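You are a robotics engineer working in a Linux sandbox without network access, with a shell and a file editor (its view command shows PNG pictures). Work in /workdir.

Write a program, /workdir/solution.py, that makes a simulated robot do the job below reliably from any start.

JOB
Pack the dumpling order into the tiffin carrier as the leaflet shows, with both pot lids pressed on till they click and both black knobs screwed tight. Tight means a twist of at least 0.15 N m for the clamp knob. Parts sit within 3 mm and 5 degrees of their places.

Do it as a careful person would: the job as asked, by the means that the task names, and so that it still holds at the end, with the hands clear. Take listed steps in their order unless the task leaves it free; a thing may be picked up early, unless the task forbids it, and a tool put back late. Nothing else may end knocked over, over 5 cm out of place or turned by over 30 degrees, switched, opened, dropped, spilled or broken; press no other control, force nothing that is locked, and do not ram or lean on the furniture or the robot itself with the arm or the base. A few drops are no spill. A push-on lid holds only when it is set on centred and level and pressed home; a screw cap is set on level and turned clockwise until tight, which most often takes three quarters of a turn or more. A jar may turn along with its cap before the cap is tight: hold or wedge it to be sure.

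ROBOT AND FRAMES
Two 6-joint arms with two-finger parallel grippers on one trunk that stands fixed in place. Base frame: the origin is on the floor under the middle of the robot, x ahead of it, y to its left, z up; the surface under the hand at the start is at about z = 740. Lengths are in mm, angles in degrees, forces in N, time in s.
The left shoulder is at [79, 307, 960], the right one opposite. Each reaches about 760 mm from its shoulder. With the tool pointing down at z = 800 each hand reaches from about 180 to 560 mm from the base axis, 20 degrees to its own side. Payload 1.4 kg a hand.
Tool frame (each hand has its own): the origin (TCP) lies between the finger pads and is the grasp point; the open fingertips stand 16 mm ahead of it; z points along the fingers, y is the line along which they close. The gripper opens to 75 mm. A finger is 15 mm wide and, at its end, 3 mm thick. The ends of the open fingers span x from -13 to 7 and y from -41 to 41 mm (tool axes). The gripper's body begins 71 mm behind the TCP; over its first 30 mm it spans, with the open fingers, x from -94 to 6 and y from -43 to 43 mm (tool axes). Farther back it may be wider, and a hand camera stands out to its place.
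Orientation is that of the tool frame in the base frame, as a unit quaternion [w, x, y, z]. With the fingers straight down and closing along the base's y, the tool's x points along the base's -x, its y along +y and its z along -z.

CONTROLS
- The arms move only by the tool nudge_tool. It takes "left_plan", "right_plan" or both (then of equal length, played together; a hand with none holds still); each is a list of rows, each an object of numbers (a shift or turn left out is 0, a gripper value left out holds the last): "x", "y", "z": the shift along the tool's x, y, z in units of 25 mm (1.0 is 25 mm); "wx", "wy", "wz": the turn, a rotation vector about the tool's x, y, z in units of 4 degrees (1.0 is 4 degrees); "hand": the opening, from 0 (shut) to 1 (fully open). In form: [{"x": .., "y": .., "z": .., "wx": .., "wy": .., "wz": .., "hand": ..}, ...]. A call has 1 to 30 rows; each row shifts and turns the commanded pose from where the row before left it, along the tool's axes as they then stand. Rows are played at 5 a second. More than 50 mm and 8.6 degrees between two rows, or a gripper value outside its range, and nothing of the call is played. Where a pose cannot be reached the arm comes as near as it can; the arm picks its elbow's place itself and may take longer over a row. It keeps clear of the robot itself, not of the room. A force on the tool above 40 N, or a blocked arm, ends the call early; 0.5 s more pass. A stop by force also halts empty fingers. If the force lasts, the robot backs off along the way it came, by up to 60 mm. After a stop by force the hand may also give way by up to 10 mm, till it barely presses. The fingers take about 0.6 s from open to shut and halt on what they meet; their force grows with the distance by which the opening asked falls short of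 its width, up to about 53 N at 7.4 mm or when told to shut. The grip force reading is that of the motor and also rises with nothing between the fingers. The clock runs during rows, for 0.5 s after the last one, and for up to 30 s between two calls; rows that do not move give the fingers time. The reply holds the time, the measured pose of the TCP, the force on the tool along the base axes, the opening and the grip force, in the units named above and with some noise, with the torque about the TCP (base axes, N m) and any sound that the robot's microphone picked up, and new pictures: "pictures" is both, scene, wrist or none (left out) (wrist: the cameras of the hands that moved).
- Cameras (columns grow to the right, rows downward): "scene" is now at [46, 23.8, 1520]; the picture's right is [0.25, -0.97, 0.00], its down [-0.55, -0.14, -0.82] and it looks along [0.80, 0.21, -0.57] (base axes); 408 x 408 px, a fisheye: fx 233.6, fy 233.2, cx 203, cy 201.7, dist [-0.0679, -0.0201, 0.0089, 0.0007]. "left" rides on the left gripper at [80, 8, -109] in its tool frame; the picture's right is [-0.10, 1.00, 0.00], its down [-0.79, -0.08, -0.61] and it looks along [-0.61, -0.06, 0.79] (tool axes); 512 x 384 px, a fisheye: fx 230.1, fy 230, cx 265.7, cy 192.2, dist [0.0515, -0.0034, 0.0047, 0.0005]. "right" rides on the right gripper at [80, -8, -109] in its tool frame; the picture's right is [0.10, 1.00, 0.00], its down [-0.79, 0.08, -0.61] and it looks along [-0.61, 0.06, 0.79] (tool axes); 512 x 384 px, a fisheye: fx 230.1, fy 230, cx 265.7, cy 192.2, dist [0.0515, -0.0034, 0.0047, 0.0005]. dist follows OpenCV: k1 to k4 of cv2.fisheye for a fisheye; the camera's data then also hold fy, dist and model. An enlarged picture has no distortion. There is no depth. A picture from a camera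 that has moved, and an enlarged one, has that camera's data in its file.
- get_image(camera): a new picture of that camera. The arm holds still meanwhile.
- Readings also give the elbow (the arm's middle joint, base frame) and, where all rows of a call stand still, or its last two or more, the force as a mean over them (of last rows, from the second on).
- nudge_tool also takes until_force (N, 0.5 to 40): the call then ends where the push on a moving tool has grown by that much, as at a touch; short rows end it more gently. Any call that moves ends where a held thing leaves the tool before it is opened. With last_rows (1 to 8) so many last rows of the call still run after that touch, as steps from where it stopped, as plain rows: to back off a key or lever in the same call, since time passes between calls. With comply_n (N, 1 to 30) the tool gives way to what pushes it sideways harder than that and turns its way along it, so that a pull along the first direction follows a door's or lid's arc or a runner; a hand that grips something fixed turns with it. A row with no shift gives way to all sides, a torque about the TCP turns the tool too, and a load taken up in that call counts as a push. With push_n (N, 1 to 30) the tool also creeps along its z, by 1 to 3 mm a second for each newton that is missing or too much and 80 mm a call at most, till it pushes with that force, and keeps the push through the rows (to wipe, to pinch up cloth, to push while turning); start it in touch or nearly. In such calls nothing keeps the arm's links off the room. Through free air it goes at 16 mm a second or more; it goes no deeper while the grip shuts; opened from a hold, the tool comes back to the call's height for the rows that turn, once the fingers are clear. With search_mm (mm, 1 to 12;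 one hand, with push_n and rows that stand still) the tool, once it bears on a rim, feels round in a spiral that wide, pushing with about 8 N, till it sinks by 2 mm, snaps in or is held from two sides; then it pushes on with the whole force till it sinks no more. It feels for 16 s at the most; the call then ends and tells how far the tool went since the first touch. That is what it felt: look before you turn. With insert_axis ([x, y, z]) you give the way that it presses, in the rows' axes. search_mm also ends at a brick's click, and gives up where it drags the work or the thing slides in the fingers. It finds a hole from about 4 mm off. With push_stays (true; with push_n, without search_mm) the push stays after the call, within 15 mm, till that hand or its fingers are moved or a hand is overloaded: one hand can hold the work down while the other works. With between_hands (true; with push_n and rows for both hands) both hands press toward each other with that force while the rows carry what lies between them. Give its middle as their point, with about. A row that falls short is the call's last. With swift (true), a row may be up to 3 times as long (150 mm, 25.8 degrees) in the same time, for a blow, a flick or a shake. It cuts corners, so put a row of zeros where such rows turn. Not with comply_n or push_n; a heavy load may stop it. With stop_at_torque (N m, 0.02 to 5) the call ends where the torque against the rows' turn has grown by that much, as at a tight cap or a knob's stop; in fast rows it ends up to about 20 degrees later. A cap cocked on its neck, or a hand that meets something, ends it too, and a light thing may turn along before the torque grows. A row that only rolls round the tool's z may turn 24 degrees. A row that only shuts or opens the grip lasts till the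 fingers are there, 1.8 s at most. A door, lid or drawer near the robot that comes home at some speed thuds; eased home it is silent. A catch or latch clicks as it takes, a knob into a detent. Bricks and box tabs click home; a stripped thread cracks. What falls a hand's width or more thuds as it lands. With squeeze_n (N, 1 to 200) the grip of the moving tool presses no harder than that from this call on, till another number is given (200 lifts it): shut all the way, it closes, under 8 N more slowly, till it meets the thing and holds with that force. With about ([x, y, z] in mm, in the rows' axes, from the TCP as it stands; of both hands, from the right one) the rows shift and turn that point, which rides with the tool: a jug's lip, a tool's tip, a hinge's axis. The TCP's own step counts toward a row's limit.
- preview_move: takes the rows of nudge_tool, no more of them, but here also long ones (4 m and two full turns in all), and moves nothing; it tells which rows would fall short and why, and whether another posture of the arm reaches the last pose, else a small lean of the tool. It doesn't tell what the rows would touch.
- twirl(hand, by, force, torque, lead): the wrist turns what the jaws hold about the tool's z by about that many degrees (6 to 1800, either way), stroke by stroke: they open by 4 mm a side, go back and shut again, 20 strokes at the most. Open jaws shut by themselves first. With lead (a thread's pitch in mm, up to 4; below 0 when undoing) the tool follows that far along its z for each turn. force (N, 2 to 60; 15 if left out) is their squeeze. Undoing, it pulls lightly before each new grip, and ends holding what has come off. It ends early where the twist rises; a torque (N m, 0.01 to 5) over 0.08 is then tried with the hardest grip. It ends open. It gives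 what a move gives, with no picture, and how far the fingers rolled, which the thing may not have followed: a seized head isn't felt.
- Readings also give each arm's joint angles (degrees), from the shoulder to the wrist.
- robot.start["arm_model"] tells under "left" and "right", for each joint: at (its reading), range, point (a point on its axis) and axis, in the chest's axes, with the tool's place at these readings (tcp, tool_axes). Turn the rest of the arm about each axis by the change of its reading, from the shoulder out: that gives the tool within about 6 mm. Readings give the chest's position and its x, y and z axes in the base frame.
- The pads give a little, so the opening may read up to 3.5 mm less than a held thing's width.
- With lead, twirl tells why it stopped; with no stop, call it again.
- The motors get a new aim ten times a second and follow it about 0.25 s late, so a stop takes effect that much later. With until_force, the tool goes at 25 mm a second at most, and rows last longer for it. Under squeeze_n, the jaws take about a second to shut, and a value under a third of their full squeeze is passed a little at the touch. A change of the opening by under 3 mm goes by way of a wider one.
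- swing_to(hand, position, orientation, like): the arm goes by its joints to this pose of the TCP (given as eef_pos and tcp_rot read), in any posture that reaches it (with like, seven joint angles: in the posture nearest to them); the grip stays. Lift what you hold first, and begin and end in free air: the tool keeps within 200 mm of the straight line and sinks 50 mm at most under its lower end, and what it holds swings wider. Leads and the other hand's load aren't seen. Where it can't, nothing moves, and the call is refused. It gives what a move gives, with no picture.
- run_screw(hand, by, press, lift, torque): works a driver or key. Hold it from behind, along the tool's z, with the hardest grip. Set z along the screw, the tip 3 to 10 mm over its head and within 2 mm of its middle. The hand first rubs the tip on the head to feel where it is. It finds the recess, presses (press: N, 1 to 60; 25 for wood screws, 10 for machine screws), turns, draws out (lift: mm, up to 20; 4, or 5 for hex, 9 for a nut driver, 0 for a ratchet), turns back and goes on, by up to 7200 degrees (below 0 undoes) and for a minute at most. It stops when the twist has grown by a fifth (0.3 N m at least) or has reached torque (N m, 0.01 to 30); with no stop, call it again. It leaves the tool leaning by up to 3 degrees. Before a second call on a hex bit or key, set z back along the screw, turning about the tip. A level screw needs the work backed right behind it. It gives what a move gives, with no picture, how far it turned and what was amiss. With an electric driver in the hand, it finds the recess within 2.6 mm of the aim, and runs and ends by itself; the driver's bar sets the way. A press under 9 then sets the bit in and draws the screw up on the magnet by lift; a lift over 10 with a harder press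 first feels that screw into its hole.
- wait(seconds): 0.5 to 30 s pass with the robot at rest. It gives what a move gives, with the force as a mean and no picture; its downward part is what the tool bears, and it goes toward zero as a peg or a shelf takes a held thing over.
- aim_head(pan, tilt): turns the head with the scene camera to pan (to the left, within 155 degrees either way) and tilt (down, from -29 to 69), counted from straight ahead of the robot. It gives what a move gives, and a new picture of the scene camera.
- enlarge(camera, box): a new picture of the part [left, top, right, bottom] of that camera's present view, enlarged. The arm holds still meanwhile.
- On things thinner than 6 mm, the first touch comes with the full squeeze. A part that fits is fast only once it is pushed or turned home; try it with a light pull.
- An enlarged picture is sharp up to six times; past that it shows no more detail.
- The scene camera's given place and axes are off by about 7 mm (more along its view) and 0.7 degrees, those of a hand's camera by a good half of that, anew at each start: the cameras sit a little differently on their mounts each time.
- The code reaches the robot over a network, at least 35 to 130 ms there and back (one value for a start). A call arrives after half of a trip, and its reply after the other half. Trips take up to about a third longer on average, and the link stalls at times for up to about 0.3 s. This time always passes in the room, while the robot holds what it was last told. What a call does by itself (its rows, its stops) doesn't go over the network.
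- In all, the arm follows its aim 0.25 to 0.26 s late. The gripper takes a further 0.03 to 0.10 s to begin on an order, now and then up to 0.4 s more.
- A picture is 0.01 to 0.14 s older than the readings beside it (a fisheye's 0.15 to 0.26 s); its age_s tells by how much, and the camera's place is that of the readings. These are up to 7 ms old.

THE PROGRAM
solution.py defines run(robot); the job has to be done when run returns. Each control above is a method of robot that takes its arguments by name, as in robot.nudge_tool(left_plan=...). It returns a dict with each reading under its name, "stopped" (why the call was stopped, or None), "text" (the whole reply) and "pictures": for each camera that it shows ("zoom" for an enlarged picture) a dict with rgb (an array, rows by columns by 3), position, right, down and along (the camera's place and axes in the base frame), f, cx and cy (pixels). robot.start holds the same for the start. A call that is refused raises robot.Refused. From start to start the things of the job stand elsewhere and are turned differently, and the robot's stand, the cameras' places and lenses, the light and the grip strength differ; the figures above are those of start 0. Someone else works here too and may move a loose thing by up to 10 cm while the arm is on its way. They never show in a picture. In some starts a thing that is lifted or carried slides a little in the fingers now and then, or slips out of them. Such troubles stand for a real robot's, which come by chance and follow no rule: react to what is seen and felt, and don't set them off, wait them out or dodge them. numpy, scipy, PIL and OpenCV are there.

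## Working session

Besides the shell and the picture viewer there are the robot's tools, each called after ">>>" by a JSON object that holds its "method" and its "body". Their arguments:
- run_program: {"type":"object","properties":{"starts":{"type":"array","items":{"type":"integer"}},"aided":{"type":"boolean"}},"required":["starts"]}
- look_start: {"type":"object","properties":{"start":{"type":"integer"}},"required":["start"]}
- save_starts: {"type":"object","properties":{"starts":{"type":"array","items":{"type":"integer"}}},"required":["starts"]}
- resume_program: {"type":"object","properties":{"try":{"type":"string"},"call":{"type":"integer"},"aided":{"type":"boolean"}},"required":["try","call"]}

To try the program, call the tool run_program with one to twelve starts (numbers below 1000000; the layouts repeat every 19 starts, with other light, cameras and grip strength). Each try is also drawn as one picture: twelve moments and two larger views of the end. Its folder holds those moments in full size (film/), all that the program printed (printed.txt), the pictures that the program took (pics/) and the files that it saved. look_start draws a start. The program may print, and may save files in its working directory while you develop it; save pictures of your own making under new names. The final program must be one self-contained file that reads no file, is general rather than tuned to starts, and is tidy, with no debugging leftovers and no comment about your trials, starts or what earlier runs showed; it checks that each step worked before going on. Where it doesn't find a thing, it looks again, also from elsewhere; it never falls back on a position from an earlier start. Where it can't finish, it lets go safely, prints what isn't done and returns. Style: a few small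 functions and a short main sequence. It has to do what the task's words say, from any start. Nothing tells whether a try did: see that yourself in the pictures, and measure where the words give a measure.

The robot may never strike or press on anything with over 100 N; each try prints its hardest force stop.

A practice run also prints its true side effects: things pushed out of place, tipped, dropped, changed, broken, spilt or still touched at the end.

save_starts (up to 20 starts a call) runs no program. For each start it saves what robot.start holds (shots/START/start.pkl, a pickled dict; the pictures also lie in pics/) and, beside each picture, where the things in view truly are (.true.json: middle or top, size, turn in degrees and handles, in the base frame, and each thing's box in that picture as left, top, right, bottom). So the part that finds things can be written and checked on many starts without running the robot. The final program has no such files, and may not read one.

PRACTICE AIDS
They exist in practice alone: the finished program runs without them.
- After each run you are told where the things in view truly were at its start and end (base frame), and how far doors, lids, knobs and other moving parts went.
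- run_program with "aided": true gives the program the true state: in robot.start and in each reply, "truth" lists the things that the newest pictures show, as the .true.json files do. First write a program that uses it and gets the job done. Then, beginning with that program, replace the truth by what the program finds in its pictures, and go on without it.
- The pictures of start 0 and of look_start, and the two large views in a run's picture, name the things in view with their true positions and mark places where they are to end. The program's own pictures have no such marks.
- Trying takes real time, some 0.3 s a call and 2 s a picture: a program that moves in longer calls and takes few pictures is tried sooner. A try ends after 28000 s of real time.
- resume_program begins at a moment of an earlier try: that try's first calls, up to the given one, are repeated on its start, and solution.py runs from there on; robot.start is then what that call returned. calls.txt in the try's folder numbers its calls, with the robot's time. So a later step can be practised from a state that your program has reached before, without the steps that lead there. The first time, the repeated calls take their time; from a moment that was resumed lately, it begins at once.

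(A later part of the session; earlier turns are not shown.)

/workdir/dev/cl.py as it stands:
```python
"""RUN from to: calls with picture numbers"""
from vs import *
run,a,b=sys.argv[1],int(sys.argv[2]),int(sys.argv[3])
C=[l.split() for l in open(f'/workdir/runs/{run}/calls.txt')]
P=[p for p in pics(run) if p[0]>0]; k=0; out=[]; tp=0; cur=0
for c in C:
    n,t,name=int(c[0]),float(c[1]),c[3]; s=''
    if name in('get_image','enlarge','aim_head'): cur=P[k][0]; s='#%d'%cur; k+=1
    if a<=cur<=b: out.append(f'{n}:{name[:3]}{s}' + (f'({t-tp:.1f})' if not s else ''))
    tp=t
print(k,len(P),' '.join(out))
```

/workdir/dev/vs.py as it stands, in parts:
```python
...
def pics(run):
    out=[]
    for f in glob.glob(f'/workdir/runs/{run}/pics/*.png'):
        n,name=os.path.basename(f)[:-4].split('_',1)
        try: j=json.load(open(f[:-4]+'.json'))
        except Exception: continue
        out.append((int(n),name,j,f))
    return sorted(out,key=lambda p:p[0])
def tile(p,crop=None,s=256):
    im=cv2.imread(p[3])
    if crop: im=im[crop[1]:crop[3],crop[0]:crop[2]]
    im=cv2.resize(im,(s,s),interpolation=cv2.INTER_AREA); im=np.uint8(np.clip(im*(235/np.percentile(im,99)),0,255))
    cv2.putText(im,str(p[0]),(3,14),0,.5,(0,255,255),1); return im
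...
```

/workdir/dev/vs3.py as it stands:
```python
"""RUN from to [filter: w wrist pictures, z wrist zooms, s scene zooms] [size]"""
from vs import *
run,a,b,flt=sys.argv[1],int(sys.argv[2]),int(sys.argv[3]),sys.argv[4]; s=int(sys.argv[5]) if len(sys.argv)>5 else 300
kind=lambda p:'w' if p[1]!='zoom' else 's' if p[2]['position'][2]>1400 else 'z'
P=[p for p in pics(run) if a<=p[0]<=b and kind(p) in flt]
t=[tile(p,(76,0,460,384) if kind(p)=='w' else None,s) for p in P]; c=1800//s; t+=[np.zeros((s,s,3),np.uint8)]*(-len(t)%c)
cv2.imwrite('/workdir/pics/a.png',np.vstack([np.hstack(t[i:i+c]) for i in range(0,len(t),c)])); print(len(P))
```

>>> {"method": "run_program", "body": {"starts": [157,158,153,154]}}

```text
start 157: the program ran to its end; ended at 2004 s after 1111 calls; force stops 0; side effects: none; picture: runs/051_start157/film.png
truly, at the start (base frame, mm): carrier frame middle [553.0, 30.0, 815.0], turned -90.0 degrees; parcel tin middle [649.0, 287.0, 758.0], turned -83.0 degrees; steamed leaf parcel middle [439.0, 490.0, 748.0], turned 88.0 degrees; steamed leaf parcel middle [365.0, 373.0, 748.0], turned -8.0 degrees; steamed leaf parcel middle [400.0, 275.0, 748.0], turned 20.0 degrees; parcel tin middle [493.0, -226.0, 758.0], turned -85.0 degrees; steamed leaf parcel middle [506.0, 181.0, 748.0], turned 12.0 degrees; steamed leaf parcel middle [409.0, 59.0, 748.0], turned 16.0 degrees; steamed leaf parcel middle [406.0, -31.0, 748.0], turned -119.0 degrees; sauce tin middle [517.0, 325.0, 758.0], turned 85.0 degrees; sauce pot middle [681.0, 5.0, 751.0], turned -151.0 degrees; sauce pot middle [383.0, -103.0, 751.0], turned 91.0 degrees; chilli dish middle [482.0, -427.0, 750.0], turned -18.0 degrees; tin cover middle [634.0, -218.0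, 747.0], turned -96.0 degrees; carrying handle middle [620.0, 47.0, 762.0], turned 88.0 degrees; sauce pot lid middle [401.0, -165.0, 745.0], turned 95.0 degrees
truly, at the end (base frame, mm): carrier frame middle [384.0, -1.0, 815.0], turned -99.0 degrees; parcel tin middle [384.0, -2.0, 765.0], turned -99.0 degrees; parcel tin middle [384.0, -2.0, 801.0], turned -99.0 degrees; sauce tin middle [383.0, -1.0, 837.0], turned 81.0 degrees; tin cover middle [384.0, -1.0, 862.0], turned -99.0 degrees; carrying handle middle [384.0, -1.0, 891.0], turned 80.0 degrees; clamp knob middle [399.0, 93.0, 881.0], turned 125.0 degrees; clamp knob middle [368.0, -96.0, 881.0], turned 73.0 degrees
Setback after 0 steps: stopped in row 22 (left hand): the held thing left the tool; the commanded pose is now the measured one
Setback after 16 steps: the knob is not where it was

start 158: the program ran to its end; ended at 2022 s after 1087 calls; force stops 0; side effects: none; picture: runs/051_start158/film.png
truly, at the start (base frame, mm): carrier frame middle [662.0, 17.0, 815.0], turned -70.0 degrees; parcel tin middle [736.0, 303.0, 758.0], turned -93.0 degrees; steamed leaf parcel middle [489.0, 445.0, 748.0], turned 115.0 degrees; steamed leaf parcel middle [516.0, 342.0, 748.0], turned 3.0 degrees; steamed leaf parcel middle [490.0, 265.0, 748.0], turned -11.0 degrees; parcel tin middle [618.0, -220.0, 758.0], turned -91.0 degrees; steamed leaf parcel middle [596.0, 426.0, 748.0], turned -158.0 degrees; steamed leaf parcel middle [487.0, 172.0, 748.0], turned 102.0 degrees; steamed leaf parcel middle [523.0, 77.0, 748.0], turned 10.0 degrees; sauce tin middle [619.0, 273.0, 758.0], turned -89.0 degrees; sauce pot middle [443.0, 7.0, 751.0], turned -138.0 degrees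; sauce pot middle [525.0, -125.0, 751.0], turned 9.0 degrees; chilli dish middle [482.0, -266.0, 750.0], turned -5.0 degrees; tin cover middle [725.0, -236.0, 747.0], turned -90.0 degrees; carrying handle middle [763.0, 35.0, 762.0], turned -89.0 degrees; sauce pot lid middle [515.0, -420.0, 745.0], turned -92.0 degrees
truly, at the end (base frame, mm): carrier frame middle [462.0, -22.0, 815.0], turned -89.0 degrees; parcel tin middle [463.0, -22.0, 765.0], turned 91.0 degrees; parcel tin middle [462.0, -23.0, 801.0], turned -89.0 degrees; sauce tin middle [461.0, -23.0, 837.0], turned -89.0 degrees; tin cover middle [461.0, -23.0, 862.0], turned -89.0 degrees; carrying handle middle [462.0, -23.0, 891.0], turned -90.0 degrees; clamp knob middle [461.0, 74.0, 881.0], turned 129.0 degrees; clamp knob middle [463.0, -118.0, 881.0], turned -57.0 degrees
Setback after 0 steps: the blue tin is not where it was

start 153: the program ran to its end; ended at 1923 s after 1094 calls; force stops 0; side effects: none; picture: runs/051_start153/film.png
truly, at the start (base frame, mm): carrier frame middle [623.0, 69.0, 815.0], turned -82.0 degrees; parcel tin middle [692.0, 313.0, 758.0], turned -89.0 degrees; steamed leaf parcel middle [431.0, 425.0, 748.0], turned 8.0 degrees; steamed leaf parcel middle [418.0, 500.0, 748.0], turned 44.0 degrees; steamed leaf parcel middle [551.0, 500.0, 748.0], turned -103.0 degrees; parcel tin middle [572.0, -168.0, 758.0], turned -89.0 degrees; steamed leaf parcel middle [453.0, 343.0, 748.0], turned 154.0 degrees; steamed leaf parcel middle [439.0, 255.0, 748.0], turned -179.0 degrees; steamed leaf parcel middle [441.0, 130.0, 748.0], turned 26.0 degrees; sauce tin middle [567.0, 332.0, 758.0], turned -99.0 degrees; sauce pot middle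 [456.0, 34.0, 751.0], turned -72.0 degrees; sauce pot middle [432.0, -41.0, 751.0], turned -13.0 degrees; chilli dish middle [453.0, -220.0, 750.0], turned 103.0 degrees; tin cover middle [683.0, -200.0, 747.0], turned -89.0 degrees; carrying handle middle [723.0, 86.0, 762.0], turned -90.0 degrees; sauce pot lid middle [440.0, -119.0, 745.0], turned -22.0 degrees
truly, at the end (base frame, mm): carrier frame middle [414.0, 4.0, 815.0], turned -94.0 degrees; parcel tin middle [415.0, 4.0, 765.0], turned -94.0 degrees; parcel tin middle [414.0, 4.0, 801.0], turned -94.0 degrees; sauce tin middle [413.0, 4.0, 837.0], turned -94.0 degrees; tin cover middle [413.0, 4.0, 862.0], turned -94.0 degrees; carrying handle middle [414.0, 3.0, 891.0], turned -94.0 degrees; clamp knob middle [420.0, 100.0, 881.0], turned 53.0 degrees; clamp knob middle [408.0, -92.0, 881.0], turned 165.0 degrees

start 154: the program ran to its end; ended at 1123 s after 736 calls; force stops 0; side effects: tiffin parcel4 broken; picture: runs/051_start154/film.png
truly, at the start (base frame, mm): carrier frame middle [572.0, -27.0, 815.0], turned -96.0 degrees; parcel tin middle [700.0, 295.0, 758.0], turned -114.0 degrees; steamed leaf parcel middle [410.0, 220.0, 748.0], turned -165.0 degrees; steamed leaf parcel middle [369.0, 407.0, 748.0], turned 0.0 degrees; steamed leaf parcel middle [509.0, 414.0, 748.0], turned 2.0 degrees; parcel tin middle [504.0, -351.0, 758.0], turned -74.0 degrees; steamed leaf parcel middle [394.0, 163.0, 748.0], turned -1.0 degrees; steamed leaf parcel middle [395.0, 100.0, 748.0], turned -9.0 degrees; steamed leaf parcel middle [403.0, 29.0, 748.0], turned 13.0 degrees; sauce tin middle [532.0, 228.0, 758.0], turned -89.0 degrees; sauce pot middle [475.0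, -55.0, 751.0], turned 51.0 degrees; sauce pot middle [413.0, -188.0, 751.0], turned -100.0 degrees; chilli dish middle [380.0, -459.0, 750.0], turned -76.0 degrees; tin cover middle [655.0, -284.0, 747.0], turned -84.0 degrees; carrying handle middle [683.0, -28.0, 762.0], turned -95.0 degrees; sauce pot lid middle [404.0, -46.0, 745.0], turned 112.0 degrees
truly, at the end (base frame, mm): carrier frame middle [369.0, 0.0, 815.0], turned -89.0 degrees; parcel tin middle [368.0, 0.0, 765.0], turned 91.0 degrees; steamed leaf parcel middle [370.0, -51.0, 795.0], turned 1.0 degrees; parcel tin middle [369.0, 1.0, 801.0], turned 91.0 degrees; steamed leaf parcel middle [456.0, 80.0, 748.0], turned -108.0 degrees; steamed leaf parcel middle [369.0, 50.0, 795.0], turned 1.0 degrees; sauce tin middle [532.0, 228.0, 758.0], turned -89.0 degrees; sauce pot middle [395.0, -348.0, 751.0], turned 51.0 degrees; sauce pot middle [413.0, -188.0, 751.0], turned -100.0 degrees; chilli dish middle [380.0, -459.0, 750.0], turned -76.0 degrees; tin cover middle [655.0, -284.0, 747.0], turned -84.0 degrees; carrying handle middle [683.0, -28.0, 762.0], turned -95.0 degrees; sauce pot lid middle [449.0, 347.0, 745.0], turned 112.0 degrees; sauce pot lid middle [383.0, -273.0, 745.0], turned 46.0 degrees
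Setback after 1 steps: stopped in row 5 (left hand): the held thing left the tool; the commanded pose is now the measured one
Setback after 3 steps: the parcel has slipped out
Setback after 3 steps: the parcel has shifted in the fingers
Setback after 7 steps: the parcel is not where it was
Setback after 7 steps: the fingers missed the parcel
Setback after 7 steps: the fingers missed the parcel
Setback after 7 steps: the fingers missed the parcel
Setback after 7 steps: the fingers missed the parcel
Setback after 7 steps: the fingers missed the parcel
Setback after 7 steps: the fingers missed the parcel
Not done: placing the parcel (yellow tin)
Not done: placing the red tin (frame)
Not done: placing the dish (red tin)
Not done: placing the pot (red tin)
Not done: placing the pot (red tin)
Not done: placing the lid (red tin)
Not done: placing the lid (red tin)
Not done: placing the cover (frame)
Not done: placing the handle (frame)
Not done: placing the knob (frame)
Not done: placing the knob (frame)
Not done: screwing down the knob (frame)
Not done: screwing down the knob (frame)
Not done: screwing down the knob (frame)
Not done: screwing down the knob (frame)
```

```bash
cd /workdir/dev; ls -ld --time-style=full-iso ../runs/05[01]*/calls.txt | awk '{print $7,$9}'; export OMP_NUM_THREADS=1 OPENBLAS_NUM_THREADS=1; python3 cl.py 050_start152 0 0 >/dev/null; python3 cl.py 051_start154 225 720 | cut -c1-7000; python3 vs3.py 051_start154 230 420 wz 200
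```

```text
00:00:00.000000000 ../runs/050_start145/calls.txt
00:00:00.000000000 ../runs/050_start147/calls.txt
00:00:00.000000000 ../runs/050_start148/calls.txt
00:00:00.000000000 ../runs/050_start152/calls.txt
00:00:00.000000000 ../runs/051_start153/calls.txt
00:00:00.000000000 ../runs/051_start154/calls.txt
00:00:00.000000000 ../runs/051_start157/calls.txt
00:00:00.000000000 ../runs/051_start158/calls.txt
311 311 192:enl#225 193:nud(2.0) 194:nud(1.8) 195:nud(1.8) 196:nud(1.7) 197:get#230 198:enl#231 199:enl#232 200:enl#233 201:nud(2.1) 202:nud(2.2) 203:get#237 204:enl#238 205:enl#239 206:enl#240 207:nud(4.2) 208:get#242 209:nud(3.3) 210:get#244 211:nud(2.1) 212:get#246 213:nud(1.9) 214:nud(1.2) 215:nud(2.4) 216:get#250 217:enl#251 218:enl#252 219:nud(7.7) 220:get#255 221:nud(2.0) 222:nud(1.8) 223:get#258 224:nud(1.9) 225:nud(1.8) 226:nud(1.7) 227:nud(2.6) 228:nud(1.8) 229:get#264 230:nud(6.2) 231:get#267 232:nud(2.8) 233:nud(1.8) 234:nud(1.8) 235:nud(1.7) 236:get#272 237:nud(2.0) 238:nud(1.8) 239:nud(1.7) 240:get#276 241:nud(1.9) 242:get#278 243:nud(2.2) 244:nud(4.1) 245:get#282 246:nud(7.0) 247:get#284 248:nud(2.2) 249:nud(1.5) 250:nud(1.2) 251:nud(1.8) 252:get#289 253:nud(1.1) 254:nud(6.2) 255:swi(0.8) 256:swi(0.8) 257:enl#295 258:enl#296 259:enl#297 260:enl#298 261:enl#299 262:enl#300 263:enl#301 264:enl#302 265:enl#303 266:enl#304 267:nud(8.0) 268:get#306 269:nud(2.0) 270:nud(1.8) 271:nud(1.8) 272:get#310 273:nud(2.0) 274:nud(2.4) 275:nud(1.7) 276:get#314 277:nud(6.3) 278:get#317 279:nud(2.4) 280:nud(1.7) 281:nud(1.8) 282:nud(1.8) 283:get#322 284:nud(2.0) 285:get#324 286:nud(1.7) 287:nud(1.2) 288:nud(2.2) 289:nud(2.6) 290:get#329 291:enl#330 292:enl#331 293:nud(4.5) 294:get#333 295:nud(1.9) 296:get#335 297:nud(1.9) 298:nud(1.8) 299:nud(2.3) 300:nud(1.8) 301:get#341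 302:nud(4.8) 303:get#343 304:nud(2.6) 305:nud(1.8) 306:nud(1.7) 307:get#347 308:nud(1.7) 309:nud(1.2) 310:nud(1.8) 311:nud(3.0) 312:get#353 313:enl#354 314:enl#355 315:nud(3.4) 316:get#357 317:nud(2.0) 318:nud(1.8) 319:nud(1.7) 320:nud(1.8) 321:get#362 322:nud(2.0) 323:nud(1.7) 324:nud(2.2) 325:nud(1.8) 326:nud(1.7) 327:nud(1.8) 328:nud(1.8) 329:nud(1.1) 330:nud(1.8) 331:nud(3.3) 332:get#374 333:enl#375 334:enl#376 335:nud(7.6) 336:nud(1.6) 337:get#379 338:nud(2.0) 339:get#381 340:nud(2.0) 341:nud(1.8) 342:nud(2.4) 343:nud(2.3) 344:nud(1.0) 345:nud(2.5) 346:nud(1.1) 347:nud(2.0) 348:nud(1.0) 349:nud(5.6) 350:swi(0.8) 351:swi(0.7) 352:enl#395 353:enl#396 354:enl#397 355:enl#398 356:enl#399 357:enl#400 358:enl#401 359:enl#402 360:enl#403 361:enl#404 362:nud(7.3) 363:get#406 364:get#407 365:enl#408 366:nud(6.6) 367:get#410 368:nud(1.9) 369:get#412 370:nud(2.0) 371:nud(1.7) 372:nud(2.6) 373:nud(1.8) 374:get#418 375:nud(7.2) 376:nud(1.3) 377:get#421 378:nud(2.5) 379:get#423 380:nud(6.8) 381:get#425 382:nud(2.2) 383:nud(1.5) 384:nud(1.2) 385:nud(2.4) 386:get#430 387:nud(1.3) 388:nud(2.0) 389:nud(4.6) 390:swi(0.8) 391:swi(0.8) 392:enl#437 393:enl#438 394:enl#439 395:enl#440 396:enl#441 397:enl#442 398:enl#443 399:enl#444 400:enl#445 401:enl#446 402:nud(6.3) 403:get#448 404:nud(2.0) 405:nud(1.7) 406:get#451 407:nud(2.0) 408:nud(2.6) 409:nud(2.0) 410:get#455 411:nud(6.0) 412:get#457 413:nud(2.2) 414:nud(1.8) 415:get#460 416:nud(2.0) 417:get#462 418:nud(1.7) 419:nud(5.8) 420:nud(1.6) 421:nud(1.2) 422:nud(1.1) 423:nud(1.8) 424:nud(2.6) 425:get#471 426:enl#472 427:enl#473 428:nud(6.3) 429:swi(0.9) 430:nud(5.6) 431:get#477 432:nud(1.9) 433:nud(1.8) 434:nud(1.7) 435:get#481 436:nud(1.9) 437:nud(1.8) 438:nud(1.8) 439:nud(1.7) 440:nud(1.2) 441:nud(1.8) 442:get#489 443:nud(7.9) 444:nud(4.7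) 445:get#492 446:nud(2.2) 447:nud(1.8) 448:nud(1.7) 449:nud(1.8) 450:get#497 451:enl#498 452:enl#499 453:enl#500 454:nud(3.2) 455:nud(1.8) 456:nud(1.8) 457:get#504 458:enl#505 459:enl#506 460:enl#507 461:nud(2.6) 462:get#509 463:enl#510 464:enl#511 465:enl#512 466:nud(4.3) 467:get#514 468:nud(2.7) 469:get#517 470:nud(2.1) 471:nud(1.2) 472:nud(2.2) 473:get#521 474:enl#522 475:enl#523 476:nud(8.1) 477:get#525 478:nud(2.0) 479:nud(1.7) 480:get#528 481:nud(1.9) 482:nud(2.3) 483:nud(1.8) 484:get#532 485:nud(4.7) 486:get#534 487:nud(2.2) 488:nud(1.8) 489:nud(1.7) 490:nud(1.8) 491:get#539 492:nud(1.9) 493:nud(1.8) 494:nud(1.7) 495:get#544 496:nud(1.7) 497:nud(1.2) 498:nud(1.8) 499:nud(3.2) 500:get#549 501:enl#550 502:enl#551 503:nud(7.0) 504:swi(0.8) 505:nud(6.0) 506:get#555 507:nud(2.0) 508:nud(1.8) 509:get#558 510:nud(1.9) 511:nud(1.7) 512:nud(1.8) 513:nud(2.4) 514:nud(1.8) 515:get#564 516:nud(6.3) 517:get#567 518:nud(2.4) 519:nud(1.8) 520:nud(1.7) 521:nud(1.8) 522:get#572 523:nud(2.2) 524:nud(1.8) 525:nud(1.7) 526:nud(1.8) 527:get#577 528:nud(2.3) 529:get#579 530:nud(1.8) 531:nud(1.1) 532:nud(1.8) 533:nud(3.2) 534:get#584 535:enl#585 536:enl#586 537:nud(4.8) 538:get#588 539:nud(1.3) 540:nud(2.0) 541:nud(5.0) 542:swi(0.8) 543:swi(0.7) 544:enl#594 545:enl#595 546:enl#596 547:enl#597 548:enl#598 549:enl#599 550:enl#600 551:enl#601 552:enl#602 553:enl#603 554:nud(6.4) 555:get#606 556:get#607 557:enl#608 558:nud(6.2) 559:get#610 560:nud(1.9) 561:get#612 562:nud(1.9) 563:nud(1.8) 564:nud(3.0) 565:nud(1.2) 566:nud(1.9) 567:nud(1.2) 568:nud(2.0) 569:nud(5.2) 570:swi(0.8) 571:swi(0.7) 572:enl#623 573:enl#624 574:enl#625 575:enl#626 576:enl#627 577:enl#628 578:enl#629 579:enl#630 580:enl#631 581:enl#632 582:nud(7.7) 583:get#634 584:get#635 585:enl#636 586:nud(5.5) 587:get#638 588:nud(1.9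) 589:nud(1.8) 590:get#641 591:nud(2.0) 592:nud(1.7) 593:nud(1.8) 594:nud(3.1) 595:nud(1.2) 596:nud(1.9) 597:nud(1.2) 598:nud(2.0) 599:nud(5.2) 600:swi(0.8) 601:swi(0.7) 602:enl#654 603:enl#655 604:enl#656 605:enl#657 606:enl#658 607:enl#659 608:enl#660 609:enl#661 610:enl#662 611:enl#663 612:nud(7.9) 613:get#665 614:get#666 615:enl#667 616:nud(5.6) 617:get#669 618:nud(1.9) 619:nud(1.8) 620:nud(1.8) 621:get#673 622:nud(1.9) 623:nud(1.8) 624:nud(2.4) 625:nud(1.2) 626:nud(2.6) 627:nud(1.2) 628:nud(1.9) 629:nud(5.3) 630:swi(0.7) 631:swi(0.8) 632:enl#685 633:enl#686 634:enl#687 635:enl#688 636:enl#689 637:enl#690 638:enl#691 639:enl#692 640:enl#693 641:enl#694 642:nud(6.6) 643:get#696 644:get#697 645:enl#698 646:nud(5.3) 647:get#700 648:nud(1.9) 649:nud(1.8) 650:nud(1.8) 651:nud(1.8) 652:get#705 653:nud(1.9) 654:nud(1.8) 655:nud(2.6) 656:nud(1.4) 657:nud(1.9) 658:nud(1.0) 659:nud(2.0) 660:nud(5.4) 661:swi(0.7) 662:swi(0.8) 663:enl#716 664:enl#717 665:enl#718 666:enl#719 667:enl#720
48
```

View /workdir/pics/a.png

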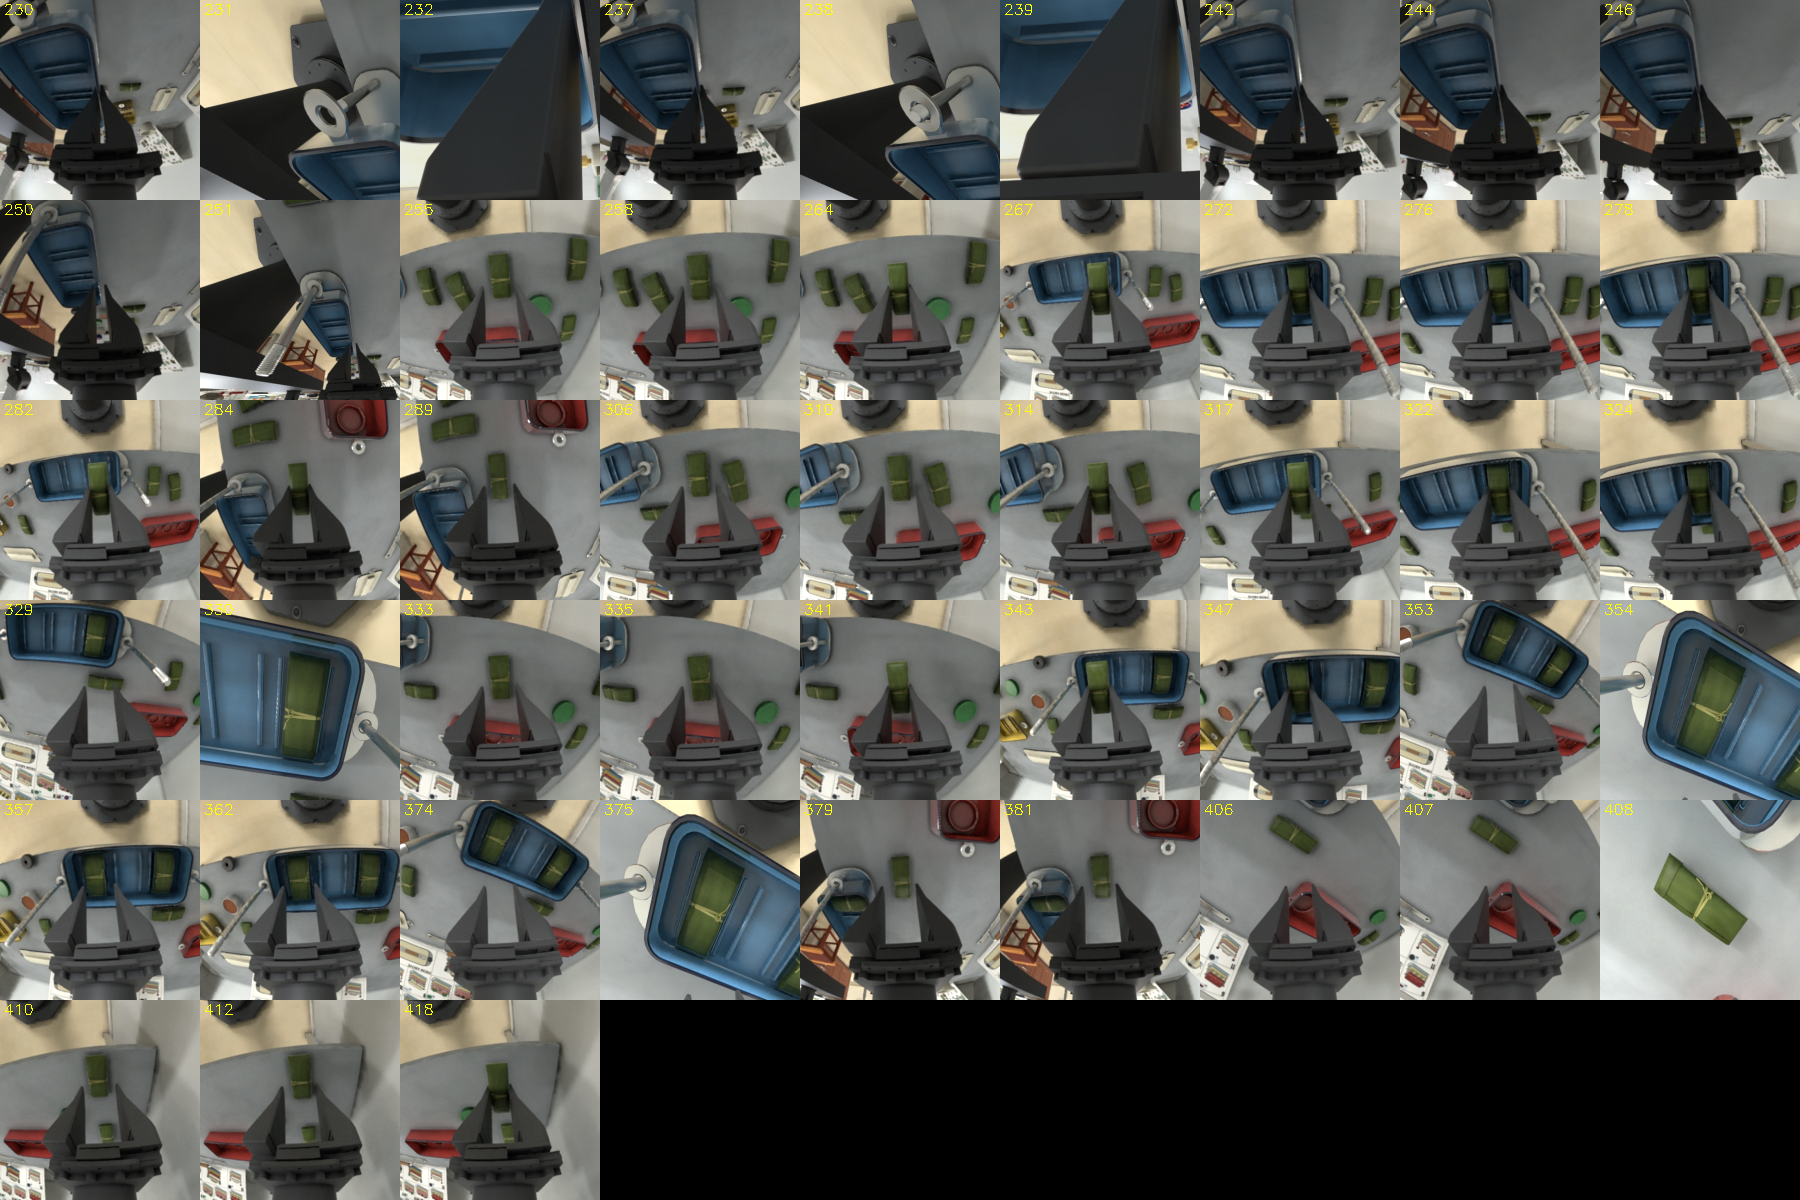

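```bash
cd /workdir/dev; export OMP_NUM_THREADS=1 OPENBLAS_NUM_THREADS=1; python3 - <<'E'
from vs import *
P={p[0]:p for p in pics('051_start154')}
ns=[258,264,267,272,276,278,282,284,289,314,324,379,408,588,608,612,636,641]
t=[tile(P[n],(180,80,350,250) if P[n][1]!='zoom' else None,300) for n in ns]
cv2.imwrite('/workdir/pics/a.png',np.vstack([np.hstack(t[i:i+6]) for i in range(0,len(t),6)]))
for n in (267,272,276,278,282,317,322,324): print(n,np.round(P[n][2]['position'],1))
E
ls -ld --time-style=full-iso ../runs/05[01]* | awk '{print $7,$9}'; grep -n "GIVE\|shut" ../src/h*
```

```text
267 [305.1  53.5 985.3]
272 [304.2  54.  906.9]
276 [302.7  54.  907.8]
278 [304.5  54.  906.5]
282 [307.5  53.6 989.5]
317 [292.2  39.9 947.5]
322 [291.7  38.9 901.6]
324 [290.9  40.  898.3]
15:21:51.493600657 ../runs/050_start145
15:20:56.993598358 ../runs/050_start147
15:22:25.457602089 ../runs/050_start148
15:01:32.929549260 ../runs/050_start152
16:11:07.081725319 ../runs/051_start153
15:51:03.821674567 ../runs/051_start154
16:13:13.085730633 ../runs/051_start157
16:11:41.649726777 ../runs/051_start158
7:GIVE = 2.8                  # fingers that stop so far short of a parcel's width hold it and can't crush it
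66:def shut(arm, thing):
69:    arm.grip(*((width - GIVE, force, 4) if "parcel" in thing.kind else (0, force)))
72:def shut_on(arm, thing):
76:        return shut(arm, thing)
81:            shut(arm, thing)
85:    """Opens the fingers. Should they jam against something as they open, they shut again and try a little higher."""
89:        shut(arm, thing)
97:    shut_on(arm, thing)
227:        shut_on(arm, thing)
256:    """Sets the held lid on its pot; unless it clicks at once, the shut fingers press it home."""
382:    """Takes away something that lies in front of the thing, best to where the grown carrier won't shut it in."""
400:    """Draws the thing toward the robot with the shut fingers, and finds it anew."""
```

View /workdir/pics/a.png

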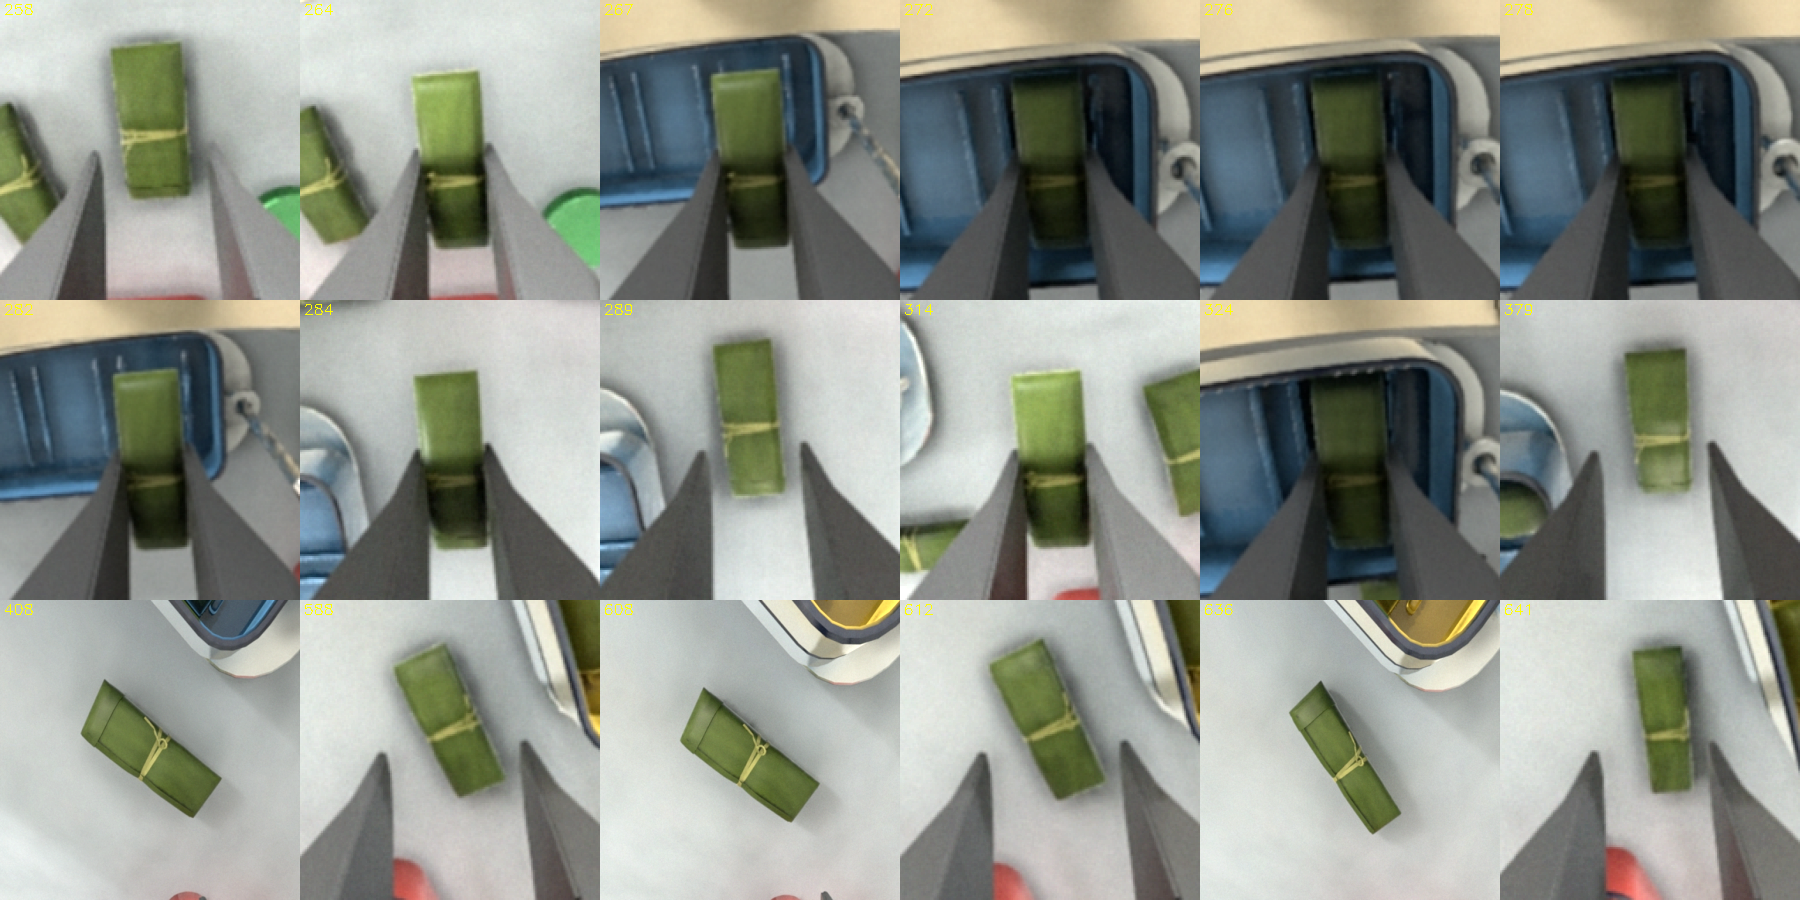

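```bash
cd /workdir; ls; cmp solution.py dev/pure_v5.py && echo same; wc -l solution.py; ls -d */ ; ls tries 2>/dev/null | tail -20
```

```text
dev
pics
runs
shots
solution.py
src
src_bak1
src_bak10
src_bak11
src_bak12
src_bak13
src_bak2
src_bak3
src_bak4
src_bak5
src_bak6
src_bak7
src_bak8
src_bak9
start0
same
2125 solution.py
dev/
pics/
runs/
shots/
src/
src_bak1/
src_bak10/
src_bak11/
src_bak12/
src_bak13/
src_bak2/
src_bak3/
src_bak4/
src_bak5/
src_bak6/
src_bak7/
src_bak8/
src_bak9/
start0/
```

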